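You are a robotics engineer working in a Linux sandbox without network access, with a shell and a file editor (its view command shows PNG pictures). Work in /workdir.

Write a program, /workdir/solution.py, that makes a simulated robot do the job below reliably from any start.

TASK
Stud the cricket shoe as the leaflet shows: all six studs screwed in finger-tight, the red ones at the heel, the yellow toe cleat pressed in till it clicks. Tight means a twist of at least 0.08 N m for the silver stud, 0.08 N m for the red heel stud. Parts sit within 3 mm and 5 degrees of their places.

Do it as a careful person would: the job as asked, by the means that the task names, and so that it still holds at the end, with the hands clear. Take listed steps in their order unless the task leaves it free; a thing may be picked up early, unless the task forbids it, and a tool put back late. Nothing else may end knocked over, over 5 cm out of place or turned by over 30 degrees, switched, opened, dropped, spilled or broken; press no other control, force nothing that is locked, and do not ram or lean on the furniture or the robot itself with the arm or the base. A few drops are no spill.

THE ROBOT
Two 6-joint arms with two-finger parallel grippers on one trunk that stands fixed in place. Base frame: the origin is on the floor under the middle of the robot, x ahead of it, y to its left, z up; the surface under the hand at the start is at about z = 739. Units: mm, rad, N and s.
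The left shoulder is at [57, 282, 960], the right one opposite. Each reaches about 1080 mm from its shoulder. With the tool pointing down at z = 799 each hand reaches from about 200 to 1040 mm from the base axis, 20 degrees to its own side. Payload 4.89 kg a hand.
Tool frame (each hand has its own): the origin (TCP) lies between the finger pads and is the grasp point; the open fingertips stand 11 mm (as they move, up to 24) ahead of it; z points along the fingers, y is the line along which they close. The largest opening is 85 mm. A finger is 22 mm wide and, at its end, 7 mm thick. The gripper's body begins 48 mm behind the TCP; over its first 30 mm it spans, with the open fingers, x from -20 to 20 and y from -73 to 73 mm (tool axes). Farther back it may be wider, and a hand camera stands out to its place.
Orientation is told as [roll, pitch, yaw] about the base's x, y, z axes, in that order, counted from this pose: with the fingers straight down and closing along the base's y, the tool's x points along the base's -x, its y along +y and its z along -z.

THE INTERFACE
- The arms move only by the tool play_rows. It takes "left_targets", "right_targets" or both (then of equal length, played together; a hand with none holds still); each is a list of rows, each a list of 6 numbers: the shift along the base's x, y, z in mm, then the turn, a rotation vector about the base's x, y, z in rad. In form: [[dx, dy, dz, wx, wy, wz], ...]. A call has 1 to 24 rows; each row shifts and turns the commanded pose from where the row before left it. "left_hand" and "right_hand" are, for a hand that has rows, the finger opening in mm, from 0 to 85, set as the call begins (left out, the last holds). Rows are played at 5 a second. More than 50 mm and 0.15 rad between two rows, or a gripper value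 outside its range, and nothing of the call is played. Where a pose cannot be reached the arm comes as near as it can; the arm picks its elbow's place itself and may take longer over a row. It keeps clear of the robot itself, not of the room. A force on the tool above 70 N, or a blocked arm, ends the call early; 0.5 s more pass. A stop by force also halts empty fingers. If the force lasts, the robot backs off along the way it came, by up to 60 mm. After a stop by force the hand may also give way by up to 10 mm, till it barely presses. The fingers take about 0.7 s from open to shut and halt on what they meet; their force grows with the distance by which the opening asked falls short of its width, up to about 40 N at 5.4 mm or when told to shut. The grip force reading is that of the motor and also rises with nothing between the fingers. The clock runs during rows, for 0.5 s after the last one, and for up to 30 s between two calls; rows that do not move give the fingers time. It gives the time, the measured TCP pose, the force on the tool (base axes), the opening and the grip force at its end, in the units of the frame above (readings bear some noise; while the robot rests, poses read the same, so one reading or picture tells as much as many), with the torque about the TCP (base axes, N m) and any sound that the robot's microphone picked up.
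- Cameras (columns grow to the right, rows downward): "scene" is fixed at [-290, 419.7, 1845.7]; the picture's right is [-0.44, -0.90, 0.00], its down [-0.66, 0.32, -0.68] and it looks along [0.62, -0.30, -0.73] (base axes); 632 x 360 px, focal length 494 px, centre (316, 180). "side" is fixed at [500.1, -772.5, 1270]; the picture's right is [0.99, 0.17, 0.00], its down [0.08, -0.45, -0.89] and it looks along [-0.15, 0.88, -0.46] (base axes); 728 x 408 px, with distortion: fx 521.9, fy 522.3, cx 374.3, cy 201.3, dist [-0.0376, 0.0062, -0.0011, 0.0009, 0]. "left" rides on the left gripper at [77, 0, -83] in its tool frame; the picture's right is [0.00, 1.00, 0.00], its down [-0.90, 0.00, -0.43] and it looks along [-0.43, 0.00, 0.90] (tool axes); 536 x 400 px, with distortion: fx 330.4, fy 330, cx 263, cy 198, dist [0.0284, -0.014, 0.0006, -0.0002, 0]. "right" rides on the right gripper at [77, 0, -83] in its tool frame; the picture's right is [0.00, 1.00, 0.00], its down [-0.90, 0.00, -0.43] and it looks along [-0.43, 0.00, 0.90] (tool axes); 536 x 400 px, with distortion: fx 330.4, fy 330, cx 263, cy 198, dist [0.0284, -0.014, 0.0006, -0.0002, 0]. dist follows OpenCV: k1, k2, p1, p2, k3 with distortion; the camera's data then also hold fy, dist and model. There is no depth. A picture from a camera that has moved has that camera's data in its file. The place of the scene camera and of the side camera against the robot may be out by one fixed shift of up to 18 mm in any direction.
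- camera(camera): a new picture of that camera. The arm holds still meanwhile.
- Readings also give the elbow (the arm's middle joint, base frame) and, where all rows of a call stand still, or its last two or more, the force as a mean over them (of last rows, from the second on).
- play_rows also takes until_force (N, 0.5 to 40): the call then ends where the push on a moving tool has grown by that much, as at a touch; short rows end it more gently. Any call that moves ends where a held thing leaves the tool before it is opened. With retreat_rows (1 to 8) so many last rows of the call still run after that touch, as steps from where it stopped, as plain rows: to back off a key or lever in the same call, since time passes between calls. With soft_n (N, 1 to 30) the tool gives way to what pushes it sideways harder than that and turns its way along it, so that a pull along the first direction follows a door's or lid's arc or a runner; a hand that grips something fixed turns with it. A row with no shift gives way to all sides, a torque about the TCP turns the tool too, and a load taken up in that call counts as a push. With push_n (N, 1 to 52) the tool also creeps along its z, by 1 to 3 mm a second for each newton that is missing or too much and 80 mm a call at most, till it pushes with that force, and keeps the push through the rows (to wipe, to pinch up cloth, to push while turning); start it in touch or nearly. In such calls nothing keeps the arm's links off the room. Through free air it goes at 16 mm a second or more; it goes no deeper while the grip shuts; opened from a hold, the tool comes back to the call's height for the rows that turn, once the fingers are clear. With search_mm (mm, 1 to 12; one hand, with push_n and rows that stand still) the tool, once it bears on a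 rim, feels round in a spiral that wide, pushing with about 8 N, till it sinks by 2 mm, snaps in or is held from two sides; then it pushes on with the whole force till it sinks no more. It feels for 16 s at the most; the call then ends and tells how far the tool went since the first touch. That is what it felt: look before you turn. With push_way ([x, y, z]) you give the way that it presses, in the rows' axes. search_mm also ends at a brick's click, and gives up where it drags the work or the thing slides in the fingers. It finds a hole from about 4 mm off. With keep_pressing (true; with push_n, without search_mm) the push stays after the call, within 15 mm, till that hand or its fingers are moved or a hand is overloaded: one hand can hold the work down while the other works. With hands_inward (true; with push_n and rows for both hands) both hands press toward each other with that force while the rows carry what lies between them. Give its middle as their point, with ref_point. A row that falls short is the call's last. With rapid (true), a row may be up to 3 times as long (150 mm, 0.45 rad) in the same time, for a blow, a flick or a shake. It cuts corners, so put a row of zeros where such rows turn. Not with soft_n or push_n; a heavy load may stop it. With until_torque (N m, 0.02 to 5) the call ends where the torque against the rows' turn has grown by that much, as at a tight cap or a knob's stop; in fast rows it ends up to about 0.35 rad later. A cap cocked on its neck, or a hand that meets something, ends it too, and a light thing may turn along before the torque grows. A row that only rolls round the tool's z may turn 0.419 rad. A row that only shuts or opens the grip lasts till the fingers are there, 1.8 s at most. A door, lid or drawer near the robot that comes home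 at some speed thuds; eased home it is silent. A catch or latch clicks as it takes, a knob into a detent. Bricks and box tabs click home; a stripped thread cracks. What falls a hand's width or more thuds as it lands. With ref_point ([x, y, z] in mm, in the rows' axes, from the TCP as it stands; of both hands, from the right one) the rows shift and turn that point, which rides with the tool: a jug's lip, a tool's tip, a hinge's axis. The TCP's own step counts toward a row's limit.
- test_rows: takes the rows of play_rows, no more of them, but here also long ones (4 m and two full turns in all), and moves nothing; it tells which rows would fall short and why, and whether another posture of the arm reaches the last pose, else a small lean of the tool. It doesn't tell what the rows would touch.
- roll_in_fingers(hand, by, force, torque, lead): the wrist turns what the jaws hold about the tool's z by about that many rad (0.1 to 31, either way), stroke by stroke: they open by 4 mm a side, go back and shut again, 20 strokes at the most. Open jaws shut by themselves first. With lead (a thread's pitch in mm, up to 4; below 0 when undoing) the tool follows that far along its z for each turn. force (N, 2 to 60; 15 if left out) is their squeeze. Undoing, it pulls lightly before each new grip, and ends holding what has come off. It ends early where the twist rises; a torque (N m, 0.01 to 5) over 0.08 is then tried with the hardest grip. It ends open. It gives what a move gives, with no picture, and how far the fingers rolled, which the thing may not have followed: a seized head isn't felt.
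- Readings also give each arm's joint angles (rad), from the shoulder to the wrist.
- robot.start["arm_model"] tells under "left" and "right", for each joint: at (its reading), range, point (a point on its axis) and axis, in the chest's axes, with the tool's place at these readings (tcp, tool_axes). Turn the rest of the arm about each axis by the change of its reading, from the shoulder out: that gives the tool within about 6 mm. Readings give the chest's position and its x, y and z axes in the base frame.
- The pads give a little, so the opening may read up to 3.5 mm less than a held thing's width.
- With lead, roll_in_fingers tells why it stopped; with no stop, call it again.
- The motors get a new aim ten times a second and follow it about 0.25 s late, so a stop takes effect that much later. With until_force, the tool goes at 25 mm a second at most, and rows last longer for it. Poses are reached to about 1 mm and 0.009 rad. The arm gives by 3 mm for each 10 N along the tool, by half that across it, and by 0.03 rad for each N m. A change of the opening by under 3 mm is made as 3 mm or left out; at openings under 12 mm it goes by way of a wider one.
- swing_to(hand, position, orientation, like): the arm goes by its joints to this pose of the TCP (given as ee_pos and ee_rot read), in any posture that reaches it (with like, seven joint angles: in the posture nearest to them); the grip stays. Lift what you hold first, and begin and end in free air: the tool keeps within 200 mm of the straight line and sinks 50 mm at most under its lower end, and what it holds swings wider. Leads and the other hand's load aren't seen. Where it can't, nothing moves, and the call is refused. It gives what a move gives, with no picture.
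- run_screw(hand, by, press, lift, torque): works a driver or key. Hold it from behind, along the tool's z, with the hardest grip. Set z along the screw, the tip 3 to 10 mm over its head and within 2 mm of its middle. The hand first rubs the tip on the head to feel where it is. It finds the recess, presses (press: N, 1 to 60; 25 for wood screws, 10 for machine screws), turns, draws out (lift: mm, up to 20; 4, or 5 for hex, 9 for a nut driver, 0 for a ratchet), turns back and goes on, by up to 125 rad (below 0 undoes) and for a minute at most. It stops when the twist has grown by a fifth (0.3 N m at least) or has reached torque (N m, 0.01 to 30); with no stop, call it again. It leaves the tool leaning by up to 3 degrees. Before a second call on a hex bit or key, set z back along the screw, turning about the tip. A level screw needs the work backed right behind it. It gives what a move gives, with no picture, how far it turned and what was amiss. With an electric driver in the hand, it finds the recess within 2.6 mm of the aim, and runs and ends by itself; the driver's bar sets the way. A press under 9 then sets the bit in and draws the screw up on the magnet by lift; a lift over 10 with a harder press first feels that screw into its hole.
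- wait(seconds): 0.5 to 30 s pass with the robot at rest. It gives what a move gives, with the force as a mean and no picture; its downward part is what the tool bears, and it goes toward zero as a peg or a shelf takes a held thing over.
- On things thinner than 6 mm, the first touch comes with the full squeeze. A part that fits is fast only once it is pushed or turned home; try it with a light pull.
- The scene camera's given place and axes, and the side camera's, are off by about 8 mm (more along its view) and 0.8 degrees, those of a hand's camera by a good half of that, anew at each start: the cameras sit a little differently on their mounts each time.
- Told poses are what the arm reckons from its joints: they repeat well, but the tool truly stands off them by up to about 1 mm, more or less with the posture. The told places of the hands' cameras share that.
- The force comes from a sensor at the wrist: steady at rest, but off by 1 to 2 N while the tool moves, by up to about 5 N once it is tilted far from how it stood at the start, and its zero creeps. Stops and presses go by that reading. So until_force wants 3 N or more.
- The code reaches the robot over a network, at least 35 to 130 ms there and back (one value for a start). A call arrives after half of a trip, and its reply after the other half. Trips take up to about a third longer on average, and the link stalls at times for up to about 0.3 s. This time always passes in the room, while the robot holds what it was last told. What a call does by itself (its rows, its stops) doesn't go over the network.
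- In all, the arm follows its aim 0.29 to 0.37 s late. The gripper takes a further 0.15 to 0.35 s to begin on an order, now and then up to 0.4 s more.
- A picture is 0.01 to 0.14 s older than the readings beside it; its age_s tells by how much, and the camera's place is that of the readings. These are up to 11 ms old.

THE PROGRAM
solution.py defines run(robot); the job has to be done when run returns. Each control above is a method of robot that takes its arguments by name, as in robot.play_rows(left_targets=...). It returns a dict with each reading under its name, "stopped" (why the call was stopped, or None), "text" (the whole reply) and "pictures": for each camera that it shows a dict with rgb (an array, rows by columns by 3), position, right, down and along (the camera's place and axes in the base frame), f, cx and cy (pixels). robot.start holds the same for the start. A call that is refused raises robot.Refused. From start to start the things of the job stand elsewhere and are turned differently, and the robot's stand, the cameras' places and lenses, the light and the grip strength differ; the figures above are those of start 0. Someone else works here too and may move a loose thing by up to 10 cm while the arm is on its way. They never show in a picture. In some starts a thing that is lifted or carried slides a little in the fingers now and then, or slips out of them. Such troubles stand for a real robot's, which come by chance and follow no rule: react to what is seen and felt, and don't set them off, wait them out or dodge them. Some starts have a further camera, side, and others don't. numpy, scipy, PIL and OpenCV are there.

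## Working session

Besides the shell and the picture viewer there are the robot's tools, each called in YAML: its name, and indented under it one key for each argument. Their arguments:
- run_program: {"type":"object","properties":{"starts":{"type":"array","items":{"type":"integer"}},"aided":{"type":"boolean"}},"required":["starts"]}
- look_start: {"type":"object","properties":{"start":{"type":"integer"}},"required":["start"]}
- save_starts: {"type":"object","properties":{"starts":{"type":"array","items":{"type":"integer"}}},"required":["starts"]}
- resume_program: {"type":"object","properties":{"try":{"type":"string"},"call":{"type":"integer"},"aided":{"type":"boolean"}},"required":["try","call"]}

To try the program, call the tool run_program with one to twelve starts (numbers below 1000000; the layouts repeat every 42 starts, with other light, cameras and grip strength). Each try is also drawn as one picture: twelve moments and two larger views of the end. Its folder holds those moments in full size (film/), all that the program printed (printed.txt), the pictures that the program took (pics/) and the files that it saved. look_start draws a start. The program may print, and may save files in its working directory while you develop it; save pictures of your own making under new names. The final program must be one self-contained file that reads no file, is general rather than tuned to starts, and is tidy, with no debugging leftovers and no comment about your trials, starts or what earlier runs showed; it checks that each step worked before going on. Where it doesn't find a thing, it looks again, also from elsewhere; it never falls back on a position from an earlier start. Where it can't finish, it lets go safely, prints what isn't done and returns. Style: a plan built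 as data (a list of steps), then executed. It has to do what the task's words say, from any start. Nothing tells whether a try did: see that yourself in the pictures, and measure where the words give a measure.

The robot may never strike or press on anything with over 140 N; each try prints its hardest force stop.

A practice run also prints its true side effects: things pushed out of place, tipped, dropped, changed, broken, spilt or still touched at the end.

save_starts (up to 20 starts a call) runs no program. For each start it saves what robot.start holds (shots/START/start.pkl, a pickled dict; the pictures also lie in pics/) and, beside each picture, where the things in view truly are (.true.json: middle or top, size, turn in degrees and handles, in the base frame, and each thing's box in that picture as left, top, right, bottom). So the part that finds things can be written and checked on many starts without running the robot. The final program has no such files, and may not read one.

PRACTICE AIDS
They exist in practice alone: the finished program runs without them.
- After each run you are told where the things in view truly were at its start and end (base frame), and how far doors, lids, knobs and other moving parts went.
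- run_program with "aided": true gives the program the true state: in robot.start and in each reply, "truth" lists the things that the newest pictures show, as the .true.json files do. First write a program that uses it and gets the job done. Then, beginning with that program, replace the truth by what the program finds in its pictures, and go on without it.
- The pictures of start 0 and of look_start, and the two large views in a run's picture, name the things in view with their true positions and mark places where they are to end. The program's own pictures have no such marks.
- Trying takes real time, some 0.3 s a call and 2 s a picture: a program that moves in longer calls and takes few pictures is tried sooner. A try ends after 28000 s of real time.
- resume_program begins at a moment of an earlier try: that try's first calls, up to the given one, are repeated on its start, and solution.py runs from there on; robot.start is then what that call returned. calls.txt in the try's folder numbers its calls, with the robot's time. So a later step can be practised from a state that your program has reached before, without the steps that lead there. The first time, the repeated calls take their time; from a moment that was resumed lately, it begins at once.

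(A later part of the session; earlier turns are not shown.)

View /tmp/v/a.png

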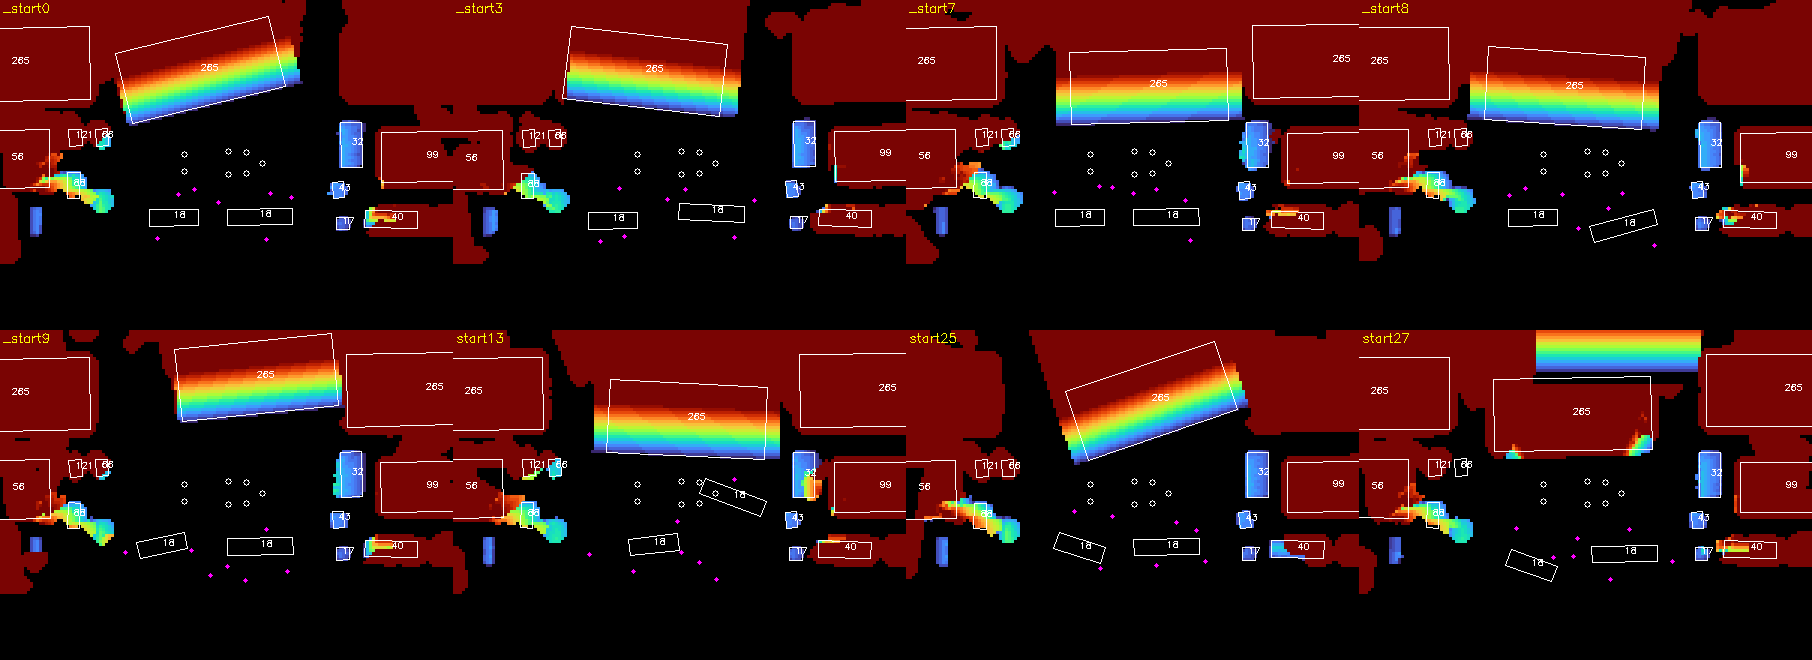

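```bash
cd /workdir && ls src dev && cat src/a_base.py
```

```text
dev:
ba0.py
build.sh
core.py
data.py
hooks.py
lib0.py
mk_close.py
mock.py
mont.py
run1.py
shoes.py
t_cal.py
t_cal2.py
t_col.py
t_col2.py
t_dims.py
t_fing.py
t_pose.py
t_sur.py

src:
a_base.py
b_world.py
c_shoe.py
d_survey.py
e_pose.py
g_job.py
"""Stud a cricket shoe: screw in four silver and two red studs, then press in the toe cleat.

Everything is found with the hand cameras, which are first calibrated on the shoe's sockets.
A part that lies on its side is stood up before it is fitted. Lengths are in mm, angles in
rad, and a pose is a 4 x 4 matrix in the base frame.
"""
import heapq
from collections import namedtuple
from dataclasses import dataclass
from itertools import combinations, permutations, product

import cv2
import numpy as np
from scipy import ndimage
from scipy.optimize import least_squares
from scipy.spatial.transform import Rotation
from scipy.stats import theilslopes

# ---------------------------------------------------------------- shapes of the things

# The shoe's frame lies on the table under the middle of the sockets, with x toward the toe.
SOCKETS = {
    "near ball": (6.99, -29.44), "far ball": (6.41, 31.45),
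    "near front": (54.91, -27.0), "far front": (54.38, 26.93),
    "near heel": (-109.87, -23.63), "far heel": (-110.33, 22.34),
    "toe": (97.52, -0.64),
}
SOCKET_HEIGHT = 172.0
SOCKET_POINTS = np.array([(*xy, SOCKET_HEIGHT) for xy in SOCKETS.values()])
SHANK_PATCH = (-51.0, 1.0)
# Along the shoe: x, half the width, height of the underside.
SHOE_SECTIONS = np.array([(-153, 8, 110), (-145, 26, 80), (-125, 40, 50), (-100, 44, 45),
                          (-40, 44, 45), (0, 50, 65), (40, 53, 90), (80, 46, 105),
                          (105, 31, 112), (121, 10, 120)], float)
STAND_PLATE = ((-65.5, 0.0), (160.0, 100.0, 11.0))
PLATE_BOLTS = [(x, y, 13.0) for x in (-65.0, 65.0) for y in (-36.0, 36.0)]
BLOCK_LENGTHS, BLOCK_WIDTH, BLOCK_HEIGHT, HOLE_PITCH = (175.0, 130.0), 44.0, 18.0, 45.0
TALLEST_THING, LEAFLET_SLOPE = 275.0, 2.1
ROUGH_TABLE_Z = 739.0

# A part is a stack of pieces, each (from, to, radius there, radius here), measured from the
# tip of its stem. A stud's third piece is six-sided, with that radius at its corners.
Shape = namedtuple("Shape", "pieces threaded resting_tilts")
STUD_BASE = [(0, 5.5, 2.3, 2.3), (5.5, 7, 8.85, 8.85), (7, 16, 8.66, 8.66)]
SHAPES = {
    "silver": Shape(np.array(STUD_BASE + [(16, 19.3, 6.8, 5)]), True, np.radians([0, 37, 99, 127, 180])),
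    "red": Shape(np.array(STUD_BASE + [(16, 24.3, 6.7, 4.7)]), True, np.radians([0, 37, 99, 113, 180])),
    "yellow": Shape(np.array([(0, 5, 2.4, 2.4), (5, 14.8, 7.3, 7.3), (14.8, 18, 7.3, 4.9)]), False,
                    np.radians([0, 43, 90, 126, 180])),
}
WAIST = 11.5        # from the tip of a part's stem to where it is held

TIP = 24.3          # fingertips ahead of the TCP when the jaws are nearly shut
PAD = 11.0          # half the width of a finger pad
UP = np.array([0.0, 0.0, 1.0])
FINGERS_DOWN = np.diag([-1.0, 1.0, -1.0])


class Trouble(Exception):
    """A step did not go as planned; it may be tried again."""


# ---------------------------------------------------------------- geometry

def norm(v):
    return np.linalg.norm(v, axis=-1)


def unit(v):
    return v / np.maximum(norm(v), 1e-9)[..., None]


def dot(a, b):
    return np.sum(a * b, axis=-1)


def wrap(angle, period=2 * np.pi):
    return (angle + period / 2) % period - period / 2


def heading(angle):
    return np.stack([np.cos(angle), np.sin(angle), np.zeros_like(angle)], axis=-1)


def grid(*axes):
    """All combinations of the axes' values, one to a row."""
    return np.stack(np.meshgrid(*axes, indexing="ij"), axis=-1).reshape(-1, len(axes)).astype(float)


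def square(half, step):
    """Rows and columns of level points around the origin."""
    offsets = np.arange(-half, half + step / 2, step)
    return grid(offsets, offsets, [0]).reshape(len(offsets), len(offsets), 3)


def turn(vector):
    vector = np.array(vector, float)
    return Rotation.from_rotvec(vector.reshape(-1, 3)).as_matrix().reshape(vector.shape + (3,))


def turn_between(start, end):
    """Rotation vectors, in base axes, that take poses `start` to poses `end`."""
    return Rotation.from_matrix(end[..., :3, :3] @ np.swapaxes(start[..., :3, :3], -1, -2)).as_rotvec()


def swing(start, end):
    """The smallest rotation vector that takes one direction to another."""
    axis = np.cross(start, end)
    return unit(axis) * np.arctan2(norm(axis), dot(start, end))[..., None]


def pose(position=(0, 0, 0), axes=np.eye(3)):
    position = np.asarray(position, float)
    result = np.zeros(np.broadcast_shapes(position.shape[:-1], axes.shape[:-2]) + (4, 4))
    result[..., :3, :3], result[..., :3, 3], result[..., 3, 3] = axes, position, 1
    return result


def yawed(position, yaw):
    return pose(position, turn(np.multiply.outer(yaw, UP)))


def shifted(frame, by):
    return pose(frame[..., :3, 3] + by, frame[..., :3, :3])


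def place_of(frame):
    return frame[..., :3, 3]


def apply(frame, points):
    """Points (n x 3) of a frame, or of each of many frames, in the frame's parent."""
    return np.asarray(points, float) @ np.swapaxes(frame[..., :3, :3], -1, -2) + frame[..., None, :3, 3]


def within(frame, points):
    """Points of the parent as seen in one frame."""
    return (points - frame[:3, 3]) @ frame[:3, :3]


def box_distance(frame, size, points):
    """Distance from points to a box that stands on its frame's origin."""
    excess = np.abs(within(frame, points) - UP * size[2] / 2) - np.asarray(size) / 2
    return norm(np.maximum(excess, 0)) + np.minimum(excess.max(axis=-1), 0)


def outline_distance(frame, size, points):
    """The same as seen from above."""
    excess = np.abs(within(frame, points)[..., :2]) - np.asarray(size[:2]) / 2
    return norm(np.maximum(excess, 0)) + np.minimum(excess.max(axis=-1), 0)


# ---------------------------------------------------------------- the robot's own shape

ARM_BASE = np.array([60.0, -420.0, 960.0])      # of the right arm; the left is its mirror image
UPPER_ARM, FOREARM, WRIST_OFFSET, WRIST_LINK, TOOL_LENGTH = 425.0, 392.0, 134.0, 100.0, 242.0
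JOINT_RANGE = np.array([(-2.0, 2.0), (-1.3, 1.85), (0.16, 2.7), (-1.0, 4.6), (0.3, 2.8), (-2.98, 2.98)])
LINK_RADII = np.array([58, 60, 60, 48, 48, 50, 75, 75, 62, 80], float)
TRUNK = [(pose((60, 0, 700)), (230, 1080, 100)), (pose((-35, 0, 700)), (80, 80, 700)),
         (pose((0, 0, 1380)), (200, 260, 200)),
         (pose((60, 420, 700)), (150, 150, 340)), (pose((60, -420, 700)), (150, 150, 340))]
CAMERA_MOUNT = pose((77.0, 0, -82.6), turn((0, -0.4445, 0)) @ turn((0, 0, np.pi / 2)))
# Straight edges of the wide open fingers that their camera sees against the background.
FINGER_EDGES = np.array([np.multiply(ends, (1, sign, 1)) for sign in (1, -1) for ends in (
    [(-5, 42.6, 11.35), (5, 42.6, 11.35)], [(-11, 42.6, -14), (-11, 42.6, 2)], [(9.6, 44.2, 9.6), (9.6, 47.8, 9.6)])])


def mirror(side):
    return np.array([1.0, 1.0 if side == "right" else -1.0, 1.0])


def solve_arm(side, tools):
    """For tool poses: joint angles, centres of balls that cover the links, and reachability."""
    flip = mirror(side)
    x, z = tools[..., :3, 0] * flip, tools[..., :3, 2] * flip
    wrist = place_of(tools) * flip - TOOL_LENGTH * z - ARM_BASE
    radius = np.maximum(norm(wrist[..., :2]), WRIST_OFFSET)
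    pan = np.arctan2(wrist[..., 1], wrist[..., 0]) - np.arcsin(WRIST_OFFSET / radius)
    ahead, aside = heading(pan), heading(pan + np.pi / 2)
    link = unit(np.cross(z, aside))
    bend = wrist - WRIST_LINK * link
    out, high = dot(bend, ahead), bend[..., 2]
    elbow = np.arccos(np.clip((out ** 2 + high ** 2 - UPPER_ARM ** 2 - FOREARM ** 2)
                              / (2 * UPPER_ARM * FOREARM), -1, 1))
    lift = np.arctan2(out, high) - np.arctan2(FOREARM * np.sin(elbow), UPPER_ARM + FOREARM * np.cos(elbow))
    joints = np.stack([pan, lift, elbow, lift + elbow + np.arctan2(link[..., 2], dot(link, ahead)),
                       np.arccos(np.clip(dot(z, aside), -1, 1)),
                       np.arctan2(dot(np.cross(x, link), z), -dot(link, x))], axis=-1)
    knee = UPPER_ARM * (np.sin(lift)[..., None] * ahead + np.cos(lift)[..., None] * UP)
    end, offset = bend - 127 * aside, WRIST_OFFSET * aside
    balls = [wrist, bend] + [end + (knee - end) * t for t in (0, 0.25, 0.5, 0.75, 1)]
    balls += [knee + offset, knee / 2 + offset, offset]
    reachable = np.all((joints > JOINT_RANGE[:, 0]) & (joints < JOINT_RANGE[:, 1]), axis=-1) & (radius > 220)
    return joints, (np.stack(balls, axis=-2) + ARM_BASE) * flip, reachable


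def hand_shape(opening):
    """Balls (x, y, z, radius) in the tool frame that cover the hand; the fingertips are points."""
    half = opening / 2
    tip = TIP - np.interp(opening, (18, 30, 50, 85), (0, 0.8, 3.3, 13.3))
    finger = [(x, half + y, tip - z, 0) for x, y, z in
              product(np.linspace(-PAD, PAD, 5), (0, 7), (0, 6, 13, 21, 30))]
    finger += [(x, half + 13.5, tip - z, 0) for x, z in product((-7.5, 0, 7.5), (5, 13, 21, 30))]
    finger += [(0, half + 8, tip - 48, 18), (0, half + 24, tip - 50, 12), (0, half / 2 + 43, -50, 13),
               (0, 60 + half / 6, -73, 13), (0, half / 2 + 10, -48, 21), (0, 22, -78, 26)]
    body = [(0, 0, -122, 45), (0, 0, -155, 43), (0, 0, -195, 45), (-43, 0, -95, 24),
            (-43, 0, -113, 24), (81, 0, -102, 24), (55, 0, -118, 14)]
    return np.vstack([finger, np.multiply(finger, (1, -1, 1, 1)), body])


# ---------------------------------------------------------------- pictures

class View:
    """A picture together with its camera's lens and pose."""

    def __init__(self, picture, tool=None, opening=None):
        self.rgb = np.asarray(picture["rgb"], np.float32)
        self.lens = np.array([[picture["f"], 0, picture["cx"]],
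                              [0, picture.get("fy", picture["f"]), picture["cy"]], [0, 0, 1]])
        self.distortion = np.array(picture.get("dist", np.zeros(5)), float)
        axes = np.array([picture["right"], picture["down"], picture["along"]], float).T
        self.told = pose(picture["position"], Rotation.from_matrix(axes).as_matrix())
        self.frame = self.told
        self.tool, self.opening = tool, opening

    def project(self, points, frame=None):
        local = within(self.frame if frame is None else frame, points)
        depth = np.maximum(local[..., 2], 1.0)
        x, y = np.clip(local[..., 0] / depth, -1.3, 1.3), np.clip(local[..., 1] / depth, -1.3, 1.3)
        k1, k2, p1, p2, k3 = self.distortion
        r2 = x * x + y * y
        gain = 1 + r2 * (k1 + r2 * (k2 + r2 * k3)) + 2 * (p1 * y + p2 * x)
        return np.stack([self.lens[0, 0] * (x * gain + p2 * r2) + self.lens[0, 2],
                         self.lens[1, 1] * (y * gain + p1 * r2) + self.lens[1, 2]], axis=-1)

    def rays(self, pixels):
        pixels = np.array(pixels, float).reshape(-1, 1, 2)
        flat = cv2.undistortPoints(pixels, self.lens, self.distortion).reshape(-1, 2)
        return unit(np.c_[flat, np.ones(len(flat))] @ self.frame[:3, :3].T)

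    def on_level(self, pixels, z):
        rays, eye = self.rays(pixels), place_of(self.frame)
        return eye + rays * ((z - eye[2]) / np.minimum(rays[:, 2], -1e-3))[:, None]

    def sample(self, image, points):
        """Values of an image made from this picture at points (rows x columns x 3); 0 outside."""
        return cv2.remap(np.asarray(image, np.float32), self.project(points).astype(np.float32),
                         None, cv2.INTER_LINEAR)
```

```bash
cd /workdir && cat src/b_world.py
```

```text
# ---------------------------------------------------------------- what is in the way

class Field:
    """Distance to the filled cells of a grid."""

    def __init__(self, corner, step, filled):
        self.corner, self.step = np.asarray(corner, float), step
        self.table = (ndimage.distance_transform_edt(~filled) * step).astype(np.float32)

    def __call__(self, points):
        cells = np.rint((points - self.corner) / self.step).astype(int)
        inside = np.clip(cells, 0, np.array(self.table.shape) - 1)
        above = np.maximum(cells[..., 2] - inside[..., 2], 0) * self.step
        return self.table[inside[..., 0], inside[..., 1], inside[..., 2]] + above


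def shoe_field():
    x, y, z = np.ogrid[-260:230:2.5, -160:160:2.5, 0:280:2.5]
    along, half_width, underside = SHOE_SECTIONS.T
    filled = ((np.abs(y) <= np.interp(x, along, half_width, left=-1, right=-1))
              & (z >= np.interp(x, along, underside)) & (z <= SOCKET_HEIGHT - 4))
    post = (np.abs(x + 70) < 35) & (np.abs(y) < 18) & (z < 60)
    return Field((-260, -160, 0), 2.5, filled | post)


@dataclass(eq=False)
class Part:
    """A stud or cleat. Its frame lies at its waist, with z toward the head and x across two flats."""
    kind: str
    frame: np.ndarray

    @property
    def centre(self):
        return place_of(self.frame)

    @property
    def axis(self):
        return self.frame[:3, 2]

    @property
    def tilt(self):
        return np.arccos(np.clip(self.axis[2], -1, 1))


class World:
    """What is known of the table and the things on it."""

    def __init__(self):
        self.shoe = None            # the shoe's frame
        self.shoe_field = shoe_field()
        self.clutter = None         # Field of the things that don't belong to the job
        self.table_edge = None      # a frame on the table's front edge, y pointing inward
        self.blocks = []            # (frame, size)
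        self.parts = []             # loose studs and cleats
        self.fitted = {}            # socket name: kind of part

    @property
    def table_z(self):
        return ROUGH_TABLE_Z + 15 if self.shoe is None else self.shoe[2, 3]

    def boxes(self):
        middle, size = STAND_PLATE
        return [(self.shoe @ pose((*middle, 0)), size)] + self.blocks

    def room(self, points, skip=None):
        """Distance from points to the things on the table, less a margin that suits each."""
        if self.clutter is None:
            return np.where(points[..., 0] > 180, points[..., 2] - self.table_z - TALLEST_THING, 1e3)
        local = within(self.shoe, points)
        room = np.minimum(self.shoe_field(local) - 5, self.clutter(local) - 12)
        for frame, size in self.boxes():
            room = np.minimum(room, box_distance(frame, size, points) - 1)
        for part in self.parts:
            if part is not skip:
                room = np.minimum(room, norm(points - part.centre) - 13)
        return room

    def in_sight(self, eyes, target):
        """Whether the lines from the eyes to a target are free."""
        if self.shoe is None:
            return np.ones(len(eyes), bool)
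        points = target + unit(eyes - target)[:, None] * np.arange(12, 260, 6.0)[:, None]
        local = within(self.shoe, points)
        room = self.shoe_field(local) - 12
        if self.clutter is not None:
            room = np.minimum(room, self.clutter(local) - 1)
        for frame, size in self.boxes():
            room = np.minimum(room, box_distance(frame, size, points) - 4)
        return np.all((room > 0) | (norm(points - target) > norm(eyes - target)[:, None]), axis=1)


# ---------------------------------------------------------------- moving an arm

ROW_SHIFT, ROW_TURN = 42.0, 0.14
TRAVEL_ROOM = 22.0
STILL = [0.0] * 6


def lean_and_spin(tool):
    lean = swing(-UP, tool[:3, 2])
    rest = turn(lean).T @ tool[:3, :3] @ FINGERS_DOWN
    return lean, np.arctan2(rest[1, 0], rest[0, 0])


def leaning(lean, spin):
    return turn(lean) @ turn(np.multiply.outer(spin, UP)) @ FINGERS_DOWN


def rows_through(poses):
    poses = np.asarray(poses)
    return np.c_[np.diff(place_of(poses), axis=0), turn_between(poses[:-1], poses[1:])].tolist()


class Body:
    """The link to the robot, with its latest readings."""

    def __init__(self, robot):
        self.robot, self.readings = robot, robot.start

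    def call(self, control, **arguments):
        try:
            reply = getattr(self.robot, control)(**arguments)
        except self.robot.Refused as refusal:
            raise Trouble(f"{control} was refused: {refusal}") from refusal
        if "left_ee_pos" in reply:
            self.readings = reply
        return reply

    def tool(self, side):
        axes = Rotation.from_euler("xyz", self.readings[f"{side}_ee_rot"]).as_matrix() @ FINGERS_DOWN
        return pose(self.readings[f"{side}_ee_pos"], axes)


class Arm:
    def __init__(self, body, world, side):
        self.body, self.world, self.side = body, world, side
        self.mount_error = np.eye(4)    # where the camera truly sits, in its told frame
        self.shoe = None                # the shoe's frame as this arm reckons it
        self.table_colour = None        # as this hand's camera sees it
        self.random = np.random.default_rng(1)

    @property
    def tool(self):
        return self.body.tool(self.side)

    @property
    def opening(self):
        return self.reading("gripper_width")

    def reading(self, name):
        return np.asarray(self.body.readings[f"{self.side}_{name}"], float)

    # What can be reached.

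    def reachable(self, tools):
        return solve_arm(self.side, tools)[2]

    def effort(self, tools, start=None):
        """Roughly how many seconds the way to each pose takes."""
        start = self.tool if start is None else start
        change = solve_arm(self.side, tools)[0] - solve_arm(self.side, start)[0]
        return 0.2 * np.maximum(np.abs(change).max(axis=-1) / ROW_TURN,
                                norm(place_of(tools) - place_of(start)) / ROW_SHIFT)

    def room(self, tools, opening, skip=None, fingertips=True):
        """The least room that hand and arm have at each pose; far below zero if out of reach."""
        result = np.full(len(tools), -1e3)
        _, links, reachable = solve_arm(self.side, tools)
        shape = hand_shape(opening)
        shape = shape if fingertips else shape[shape[:, 3] > 0]
        centres = np.concatenate([apply(tools[reachable], shape[:, :3]), links[reachable, :6]], axis=1)
        radii = np.r_[shape[:, 3], LINK_RADII[:6]]
        room = self.world.room(centres, skip) - radii
        over_table = centres[..., 2] - self.world.table_z - radii
        room = np.minimum(room, np.where(radii > 0, over_table - 2, over_table * 30))
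        bulky = radii > 20
        own = self.room_to_robot(centres[:, bulky], links[reachable]) - radii[bulky]
        result[reachable] = np.minimum(room.min(axis=1), own.min(axis=1))
        return result

    def room_to_robot(self, centres, links):
        """Distance from balls of the hand, followed by six of the arm, to the rest of the robot."""
        other = "left" if self.side == "right" else "right"
        idle = self.body.tool(other)
        balls = np.vstack([solve_arm(other, idle)[1], apply(idle, [(0, 0, -30), (0, 0, -120)])])
        room = (norm(centres[:, :, None] - balls) - np.r_[LINK_RADII, 80, 100] - 25).min(axis=2)
        for frame, size in TRUNK:
            room = np.minimum(room, box_distance(frame, size, centres) - 15)
        to_links = norm(centres[:, :, None] - links[:, None]) - LINK_RADII
        room = np.minimum(room, to_links[:, :, 9] - 10)
        room[:, :-3] = np.minimum(room[:, :-3], to_links[:, :-3, 8] - 5)
        room[:, :-6] = np.minimum(room[:, :-6], to_links[:, :-6, 3:6].min(axis=2))
        return room

    # Finding a way.

    def leg(self, start, end, needed):
        """Row poses of a straight way between two poses, or None if it is blocked."""
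        (lean0, spin0), (lean1, spin1) = lean_and_spin(start), lean_and_spin(end)
        short = wrap(spin1 - spin0)
        for spin in (short, short - np.copysign(2 * np.pi, short)):
            rows = int(np.ceil(max(norm(place_of(end) - place_of(start)) / ROW_SHIFT,
                                   np.hypot(norm(lean1 - lean0), spin) / ROW_TURN, 1)))
            while True:
                t = np.linspace(0, 1, 3 * rows + 1)
                poses = pose(place_of(start) + np.outer(t, place_of(end) - place_of(start)),
                             leaning(lean0 + np.outer(t, lean1 - lean0), spin0 + t * spin))
                if norm(turn_between(poses[:-3:3], poses[3::3])).max() <= ROW_TURN + 0.005:
                    break
                rows += 1
            joints = solve_arm(self.side, poses)[0]
            if np.abs(np.diff(joints, axis=0)).max() < 0.3:
                inner = poses[1:-1]
                if np.all(self.room(inner, self.opening) >= needed(inner)):
                    return list(poses[3::3])
        return None

    def route(self, goal):
        """Row poses of a free way to the goal: the quickest one through scattered way points."""
        start = self.tool
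        ends = np.array([start, goal])
        tight = self.room(ends, self.opening) - 1.5

        def needed(poses):
            away = norm(place_of(poses)[:, None] - place_of(ends))
            return np.minimum((np.maximum(tight, -20) + 0.12 * away).min(axis=1), TRAVEL_ROOM)

        direct = self.leg(start, goal, needed)
        if direct:
            return direct
        points = self.way_points(start, goal)
        nodes = np.concatenate([ends, points[self.room(points, self.opening) >= needed(points)][:70]])
        time = self.effort(nodes[:, None], nodes[None]) + 0.4
        time += norm(place_of(nodes)[:, None] - place_of(nodes)) / 400
        ways, queue = {0: []}, [(time[0, n] + time[n, 1], time[0, n], n, 0) for n in range(2, len(nodes))]
        heapq.heapify(queue)
        while queue:
            _, spent, node, previous = heapq.heappop(queue)
            leg = None if node in ways else self.leg(nodes[previous], nodes[node], needed)
            if leg and node == 1:
                return ways[previous] + leg
            if leg:
                ways[node] = ways[previous] + leg + leg[-1:]
                for following in set(range(len(nodes))) - set(ways):
                    total = spent + time[node, following]
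                    heapq.heappush(queue, (total + time[following, 1], total, following, node))
        raise Trouble(f"the {self.side} hand has no free way")

    def way_points(self, start, goal, count=240):
        (lean0, spin0), (lean1, spin1) = lean_and_spin(start), lean_and_spin(goal)
        random = self.random
        t = np.clip(random.uniform(-0.5, 1.5, (count, 1)), 0, 1)
        wild = random.uniform(0, 1, (count, 1)) ** 2
        places = place_of(start) + t * (place_of(goal) - place_of(start))
        places += np.outer(random.uniform(0, 280, count), UP)
        places += wild * random.uniform((-260, -160, 0), (120, 160, 100), (count, 3))
        leans = (lean0 + t * (lean1 - lean0)) * (1 - wild)
        spins = np.where(t[:, 0] < 0.5, spin0, spin1) + wild[:, 0] * random.uniform(-1.5, 1.5, count)
        backed = [shifted(end, way * far) for end in (start, goal)
                  for way in (UP, -end[:3, 2]) for far in (50, 120, 200)]
        return np.concatenate([backed, pose(places, leaning(leans, spins))])

    # Moving.

    def play(self, rows, opening=None, **options):
        """Plays rows; gives the reason if they were stopped."""
        if opening is not None:
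            options[f"{self.side}_hand"] = float(opening)
        for first in range(0, len(rows), 24):
            reply = self.body.call("play_rows", **{f"{self.side}_targets": rows[first:first + 24]}, **options)
            if reply["stopped"]:
                return reply["stopped"]
        return None

    def grip(self, opening):
        self.play([STILL], opening)
        return self.opening

    def travel(self, goal):
        stopped = self.play(rows_through([self.tool] + self.route(goal)) + [STILL])
        if stopped or norm(place_of(self.tool) - place_of(goal)) > 8:
            raise Trouble(f"the {self.side} hand did not get to its aim: {stopped}")

    def glide(self, goal, step=15.0, **options):
        """A straight move in rows of the given length."""
        row = np.array(rows_through([self.tool, goal])[0])
        count = int(np.ceil(max(norm(row[:3]) / step, norm(row[3:]) / ROW_TURN, 1)))
        return self.play([(row / count).tolist()] * count + [STILL], **options)

    def look(self):
        view = View(self.body.call("camera", camera=self.side)["pictures"][self.side], self.tool, self.opening)
        view.frame = view.told @ self.mount_error
        return view

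    def park(self):
        rest = pose(np.array([390.0, -500.0, 1200.0]) * mirror(self.side), FINGERS_DOWN)
        if norm(place_of(self.tool) - place_of(rest)) > 10:
            self.travel(rest)

    def viewpoints(self, target, distances, steepest=0.9):
        """Free tool poses from which the camera sees the target, and the directions of view."""
        slant, bearing, roll, distance = grid(np.linspace(0.08, steepest, 5), np.arange(12) * np.pi / 6,
                                              np.arange(12) * np.pi / 6, distances).T
        axes = leaning(slant[:, None] * heading(bearing), roll)
        sight = axes[:, :, 2]
        cameras = pose(target - sight * distance[:, None], axes @ turn((-0.1, 0, 0)))
        tools = cameras @ np.linalg.inv(CAMERA_MOUNT)
        good = (self.room(tools, self.opening) > 15) & self.world.in_sight(place_of(cameras), target)
        good &= np.all(np.abs(solve_arm(self.side, tools)[0][..., None] - JOINT_RANGE) > 0.15, axis=(1, 2))
        return tools[good], sight[good]
```

```bash
cd /workdir && cat src/c_shoe.py src/d_survey.py
```

```text
# ---------------------------------------------------------------- finding the shoe

def blueness(view):
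    rgb = cv2.GaussianBlur(view.rgb, (0, 0), 0.7)
    return rgb[..., 2] - rgb[..., :2].max(axis=2), rgb.sum(axis=2) + 20


def spot_shoe(view):
    """The shoe's rough frame from the pattern of blue patches on its sole, or None."""
    blue, brightness = blueness(view)
    model = np.array([complex(*xy) for xy in (*SOCKETS.values(), SHANK_PATCH)])
    first, second = np.array([(a, b) for a, b in combinations(range(len(model)), 2)
                              if abs(model[a] - model[b]) > 80]).T
    best_score, best = 5.5, None
    for threshold in (0.03, 0.06, 0.1):
        mask = ndimage.binary_fill_holes(ndimage.binary_opening(blue > threshold * brightness))
        _, _, stats, middles = cv2.connectedComponentsWithStats(mask.astype(np.uint8))
        largest = 1 + np.argsort(-stats[1:, cv2.CC_STAT_AREA])[:30]
        if len(largest) < 6:
            continue
        spots = view.on_level(middles[largest], ROUGH_TABLE_Z + SOCKET_HEIGHT - 4) @ (1, 1j, 0)
        for one, other in permutations(spots, 2):
            scales = (one - other) / (model[first] - model[second])
            for k in np.flatnonzero(np.abs(np.abs(scales) - 1) < 0.08):
                origin = one - scales[k] * model[first[k]]
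                misses = np.abs((origin + scales[k] * model)[:, None] - spots).min(axis=1)
                score = np.exp(-(misses / 7) ** 2).sum()
                if score > best_score:
                    best_score = score
                    best = yawed((origin.real, origin.imag, ROUGH_TABLE_Z), np.angle(scales[k]))
    return best


def socket_pixel(view, guess, search):
    """The pixel of the middle of an empty socket that lies within `search` mm of a guess."""
    step = 0.25
    points = guess + square(search + 10, step)
    red, _, blue = np.moveaxis(cv2.GaussianBlur(view.sample(view.rgb, points), (0, 0), 1.5), 2, 0)
    tint = (blue - red) / (blue + red + 20)
    radius = np.hypot(*np.ogrid[-40:41, -40:41]) * step
    ring = np.select([radius < 4.7, radius < 10.5], [-2.0, 1.0]).astype(np.float32)
    row, column = np.unravel_index(cv2.matchTemplate(tint, ring, cv2.TM_CCOEFF).argmax(), np.subtract(tint.shape, 80))
    tint, points = (a[row:row + 81, column:column + 81] for a in (tint, points))
    rim, hole = tint[(radius > 6.8) & (radius < 7.6)], tint[radius < 3.5]
    contrast = np.median(rim) - np.median(hole)
    if contrast < 0.15 or np.percentile(rim, 2) - np.percentile(hole, 50) < 0.6 * contrast:
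        return None
    weight = np.clip((np.median(rim) - tint) / contrast - 0.25, 0, 0.4) * (radius < 7.2)
    return view.project(np.tensordot(weight, points, 2) / weight.sum())


def finger_edge(views, ends):
    """A pixel on an edge of the open fingers, and the direction across that edge."""
    a, b = views[0].project(apply(views[0].tool, ends))
    across, offsets = unit(b - a)[::-1] * (1, -1), np.linspace(-5, 5, 41)
    pixels = np.float32(np.linspace(a, b, 9)[:, None] + np.outer(offsets, across))
    profile = np.mean([cv2.remap(view.rgb, pixels, None, cv2.INTER_LINEAR) for view in views], axis=(0, 1, 3))
    slope = np.abs(np.gradient(profile))
    return (a + b) / 2 + across * np.average(offsets, weights=np.maximum(slope - 0.4 * slope.max(), 1e-6)), across


def calibrate(views, shoe):
    """The camera's error on its mount and the shoe's frame, from views of the sockets and fingers."""
    def adopt(x):
        mount = pose(x[:3], turn(x[3:6]))
        for view in views:
            view.frame = view.told @ mount
        return mount, shoe @ yawed(x[6:9], x[9])

    def misses(x):
        sockets = apply(adopt(x)[1], SOCKET_POINTS)
        fingers = views[0].project(apply(views[0].tool, FINGER_EDGES.mean(axis=1)))
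        return np.r_[np.ravel([view.project(sockets[k]) - pixel for view, k, pixel in seen]),
                     [3 * (expected - pixel) @ across for expected, (pixel, across) in zip(fingers, edges)]]

    x, edges = np.zeros(10), []
    for search in (20, 3, 2):
        sockets = apply(adopt(x)[1], SOCKET_POINTS)
        seen = [(view, k, socket_pixel(view, socket, search)) for view in views for k, socket in enumerate(sockets)]
        seen = [sighting for sighting in seen if sighting[2] is not None]
        if len(seen) < 3 * len(views):
            raise Trouble("too few sockets are seen")
        x = least_squares(lambda x: np.r_[misses(x), x[:3] * 0.05, x[3:6] * 40], x,
                          loss="soft_l1", f_scale=0.4, x_scale="jac").x
        adopt(x)
        edges = [finger_edge(views, ends) for ends in FINGER_EDGES]
    if np.median(np.abs(misses(x))) > 0.6:
        raise Trouble("the views of the sockets do not agree")
    return adopt(x)


# ---------------------------------------------------------------- surveying the table

def ramp(value, none, full):
    return np.clip((value - none) / (full - none), 0, 1)


def chroma(view):
    """Per pixel: log red over green, log green, log blue over green."""
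    logs = np.log(cv2.GaussianBlur(view.rgb, (0, 0), 0.8) + 5)
    return logs - logs[..., 1:2] * np.float32((1, 0, 1))


def table_chroma(views, shoe):
    """The commonest colour on the table in front of the shoe."""
    points = apply(shoe, grid(range(-280, 280, 8), range(-250, -70, 8), [0]))[None]
    seen = np.vstack([view.sample(chroma(view), points)[0] for view in views])
    seen = seen[seen[:, 1] > 3.4]
    alike = norm(seen[::40, None, ::2] - seen[:, ::2]) < 0.05
    return seen[alike[alike.sum(axis=1).argmax()]].mean(axis=0)


def blot(mask, pixels):
    cv2.fillConvexPoly(mask, cv2.convexHull(np.rint(pixels).astype(np.int32)), 0)


def interpret(view, table, shoe):
    """Sorts a view's pixels by what they show, and marks those that hand and shoe leave clear."""
    red, light, blue = np.moveaxis(chroma(view) - np.float32(table), 2, 0)
    view.shows = {
        "table": ramp(np.hypot(red * 1.3, blue), 0.09, 0.06) * ramp(light, -0.95, -0.8),
        "wood": ramp(red, 0.1, 0.22) * ramp(red, 0.75, 0.55) * ramp(blue + red, -0.35, -0.15),
        "red": ramp(red, 0.55, 1.1),
        "deep red": ramp(red, 1.05, 1.3),
        "yellow": ramp(red, 0.05, 0.15) * ramp(red, 0.6, 0.5) * ramp(blue + red, -0.12, -0.36),
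        "silver": ramp(blue, 0.03, 0.1) * ramp(abs(red - 0.06), 0.18, 0.12) * ramp(light, -0.6, -0.3),
    }
    clear = np.ones(light.shape, np.uint8)
    ends = np.vstack([np.eye(3), -np.eye(3)])
    for sign in (1, -1):
        finger = hand_shape(view.opening)
        finger = finger[(sign * finger[:, 1] > 0) & (finger[:, 2] > -60)]
        outline = (finger[:, None, :3] + finger[:, None, 3:] * ends * (1, 0.4, 1)).reshape(-1, 3)
        blot(clear, view.project(apply(view.tool, outline)))
    for pair in zip(SHOE_SECTIONS, SHOE_SECTIONS[1:]):
        corners = apply(shoe, [(x, sign * y, z) for x, half, under in pair for sign in (1, -1)
                               for y, z in ((0.75 * half, under), (half, 125), (half, SOCKET_HEIGHT))])
        if np.any(within(view.frame, corners)[:, 2] > 20):
            blot(clear, view.project(corners))
    view.clear = cv2.erode(clear, np.ones((7, 7), np.uint8), borderValue=0).astype(np.float32)
    return view


def vote(views, colour, points):
    """The share of the views with a clear sight that show a colour at the points."""
    clear = np.array([view.sample(view.clear, points) for view in views])
    shown = np.array([view.sample(view.shows[colour], points) for view in views])
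    return (shown * clear).sum(axis=0) / (clear.sum(axis=0) + 0.1)


def table_points(shoe, step, height):
    xs, ys = np.arange(-440, 440, step), np.arange(-330, 260, step)
    return apply(shoe, grid(xs, ys, [height])).reshape(len(xs), len(ys), 3)


def fit_block(views, frame, size):
    """Moves a block's frame till its outline matches the views. Also gives its share of wood."""
    ground = place_of(frame) + square(size[0] / 2 + 30, 2.0)
    wood, lines = [], []
    for view in views:
        climb = place_of(view.frame) - ground
        line = ground + np.multiply.outer(np.linspace(0, size[2], 4), climb / climb[..., 2:])
        telling = view.sample(view.clear * (1 - np.maximum(view.shows["red"], view.shows["yellow"])), ground) > 0.9
        telling &= outline_distance(frame, size, line).min(axis=0) < 14
        wood.append(view.sample(view.shows["wood"], ground)[telling])
        lines.append(line[:, telling])
    wood, lines = np.concatenate(wood), np.concatenate(lines, axis=1)

    def cover(x):
        return ramp(outline_distance(frame @ yawed((x[0], x[1], 0), x[2]), size, lines).min(axis=0), 2.5, -2.5)

    x = least_squares(lambda x: np.r_[cover(x) - wood, x * (0.5, 0.5, 20)], np.zeros(3),
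                      x_scale=(3, 3, 0.05), max_nfev=15, ftol=1e-4).x
    return frame @ yawed((x[0], x[1], 0), x[2]), (cover(x) @ wood + 50) / (cover(x).sum() + 50)


def find_blocks(views, shoe):
    step = 2.0
    points = table_points(shoe, step, BLOCK_HEIGHT)
    wood = np.float32(ramp(vote(views, "wood", points), 0.5, 0.9))
    best = []
    for length, yaw in product(BLOCK_LENGTHS, np.arange(0, np.pi, np.pi / 45)):
        size = (length, BLOCK_WIDTH, BLOCK_HEIGHT)
        distance = outline_distance(yawed((0, 0, 0), yaw), size, square(100, step))
        inside, around = distance < -1, (distance > 2) & (distance < 9)
        match = cv2.filter2D(wood, -1, inside / inside.sum() - 0.5 * around / around.sum(), borderType=cv2.BORDER_CONSTANT)
        middle = points[np.unravel_index(match.argmax(), match.shape)] - UP * BLOCK_HEIGHT
        best.append((match.max(), pose(middle, shoe[:3, :3] @ turn(yaw * UP)), size))
    blocks = []
    for match, frame, size in sorted(best, key=lambda entry: -entry[0]):
        if match > 0.7 and all(size != known and box_distance(other, known, place_of(frame)) > 10 for other, known in blocks):
            blocks.append((fit_block(views, frame, size)[0], size))
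    return blocks


def front_edge(cells, mask):
    """A frame on the straight front edge of a mask, with y pointing into it, and the edge's span."""
    edge = cells[np.arange(len(cells)), mask.argmax(axis=1)][mask.any(axis=1)]
    lines = [yawed(a, np.arctan2(b[1] - a[1], b[0] - a[0])) for a, b in combinations(edge[::2], 2)]
    line = max(lines, key=lambda line: ramp(abs(within(line, edge)[:, 1]), 12, 4).sum())
    along, off, _ = within(line, edge).T
    return line, (along[abs(off) < 12].min(), along[abs(off) < 12].max())


def map_clutter(views, world):
    """Space that other things may fill, since no view sees the table through it, and the table's edge."""
    step, corner = 8.0, np.array([-600.0, -440.0, 4.0])
    cells = corner + step * grid(range(151), range(110), [0]).reshape(151, 110, 3)
    ground = apply(world.shoe, cells)
    bare = [cv2.erode(view.shows["table"], np.ones((2, 2))) * view.clear for view in views]

    def seen_through(height):
        return np.any([view.sample(mask, ground + UP * height) > 0.8 for view, mask in zip(views, bare)], axis=0)

    filled = ~seen_through(0)
    seen = np.any([view.sample(view.clear, ground) > 0.8 for view in views], axis=0)
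    table_edge, _ = front_edge(ground, ndimage.binary_opening(~filled, np.ones((3, 3))))
    filled &= within(table_edge, ground)[..., 1] > 1.5 * step
    filled &= world.shoe_field(cells + UP * (SOCKET_HEIGHT - 20)) > np.where(seen, 30, 130)
    for frame, size in world.boxes():
        filled &= outline_distance(frame, size, ground) > 12
    for _, part in part_like_spots(views, world, 0.5):
        filled &= norm((ground - part.centre)[..., :2]) > 20
    labels, _ = ndimage.label(ndimage.binary_opening(filled, np.ones((2, 2))))
    filled = (labels > 0) & (np.bincount(labels.ravel())[labels] > 8)
    layers, overhang = [filled], ndimage.binary_dilation(filled, iterations=2)
    for height in np.arange(step, TALLEST_THING, step):
        layers.append(ndimage.binary_dilation(layers[-1]) & overhang & ~seen_through(height))
    layers = np.dstack(layers)

    paper = filled & (vote(views, "silver", ground) > 0.3) & (cells[..., 1] > 0) & (abs(cells[..., 0]) < 280)
    if paper.any(axis=1).sum() > 30:
        foot, (first, last) = front_edge(ground, paper)
        along, behind, _ = np.moveaxis(within(foot, ground), 2, 0)
        leaflet = (along > first - 40) & (along < last + 40) & (behind > -35)
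        layers[leaflet] = np.arange(layers.shape[2]) * step < LEAFLET_SLOPE * (behind[leaflet, None] + 4)
    return Field(corner, step, layers), table_edge


def part_like_spots(views, world, least):
    """Spots of the size and colour of a part, as (score, part), the clearest first."""
    points = table_points(world.shoe, 2.0, 10)
    for frame, size in world.boxes():
        points[..., 2] += (size[2] - 2) * ramp(outline_distance(frame, size, points), 2, -8)
    off_bolts = norm(points[:, :, None] - apply(world.boxes()[0][0], PLATE_BOLTS)).min(axis=2) > 11
    spots = []
    for kind, colour in (("silver", "silver"), ("red", "deep red"), ("yellow", "yellow")):
        share = vote(views, colour, points) * (off_bolts | (kind != "silver"))
        score = ndimage.gaussian_filter(share, 2) - 1.3 * ndimage.gaussian_filter(share, 9)
        peaks = (score == ndimage.maximum_filter(score, 9)) & (score > least)
        spots += [(value, Part(kind, pose(place))) for value, place in zip(score[peaks], points[peaks])]
    return sorted(spots, key=lambda spot: -spot[0])


def spot_parts(views, world):
    """The parts that the views show on the table, with rough places, the clearest first."""
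    return [part for _, part in part_like_spots(views, world, 0.27)
            if within(world.table_edge, part.centre)[1] > 0
            and world.clutter(within(world.shoe, part.centre) * (1, 1, 0)) > 14]
```

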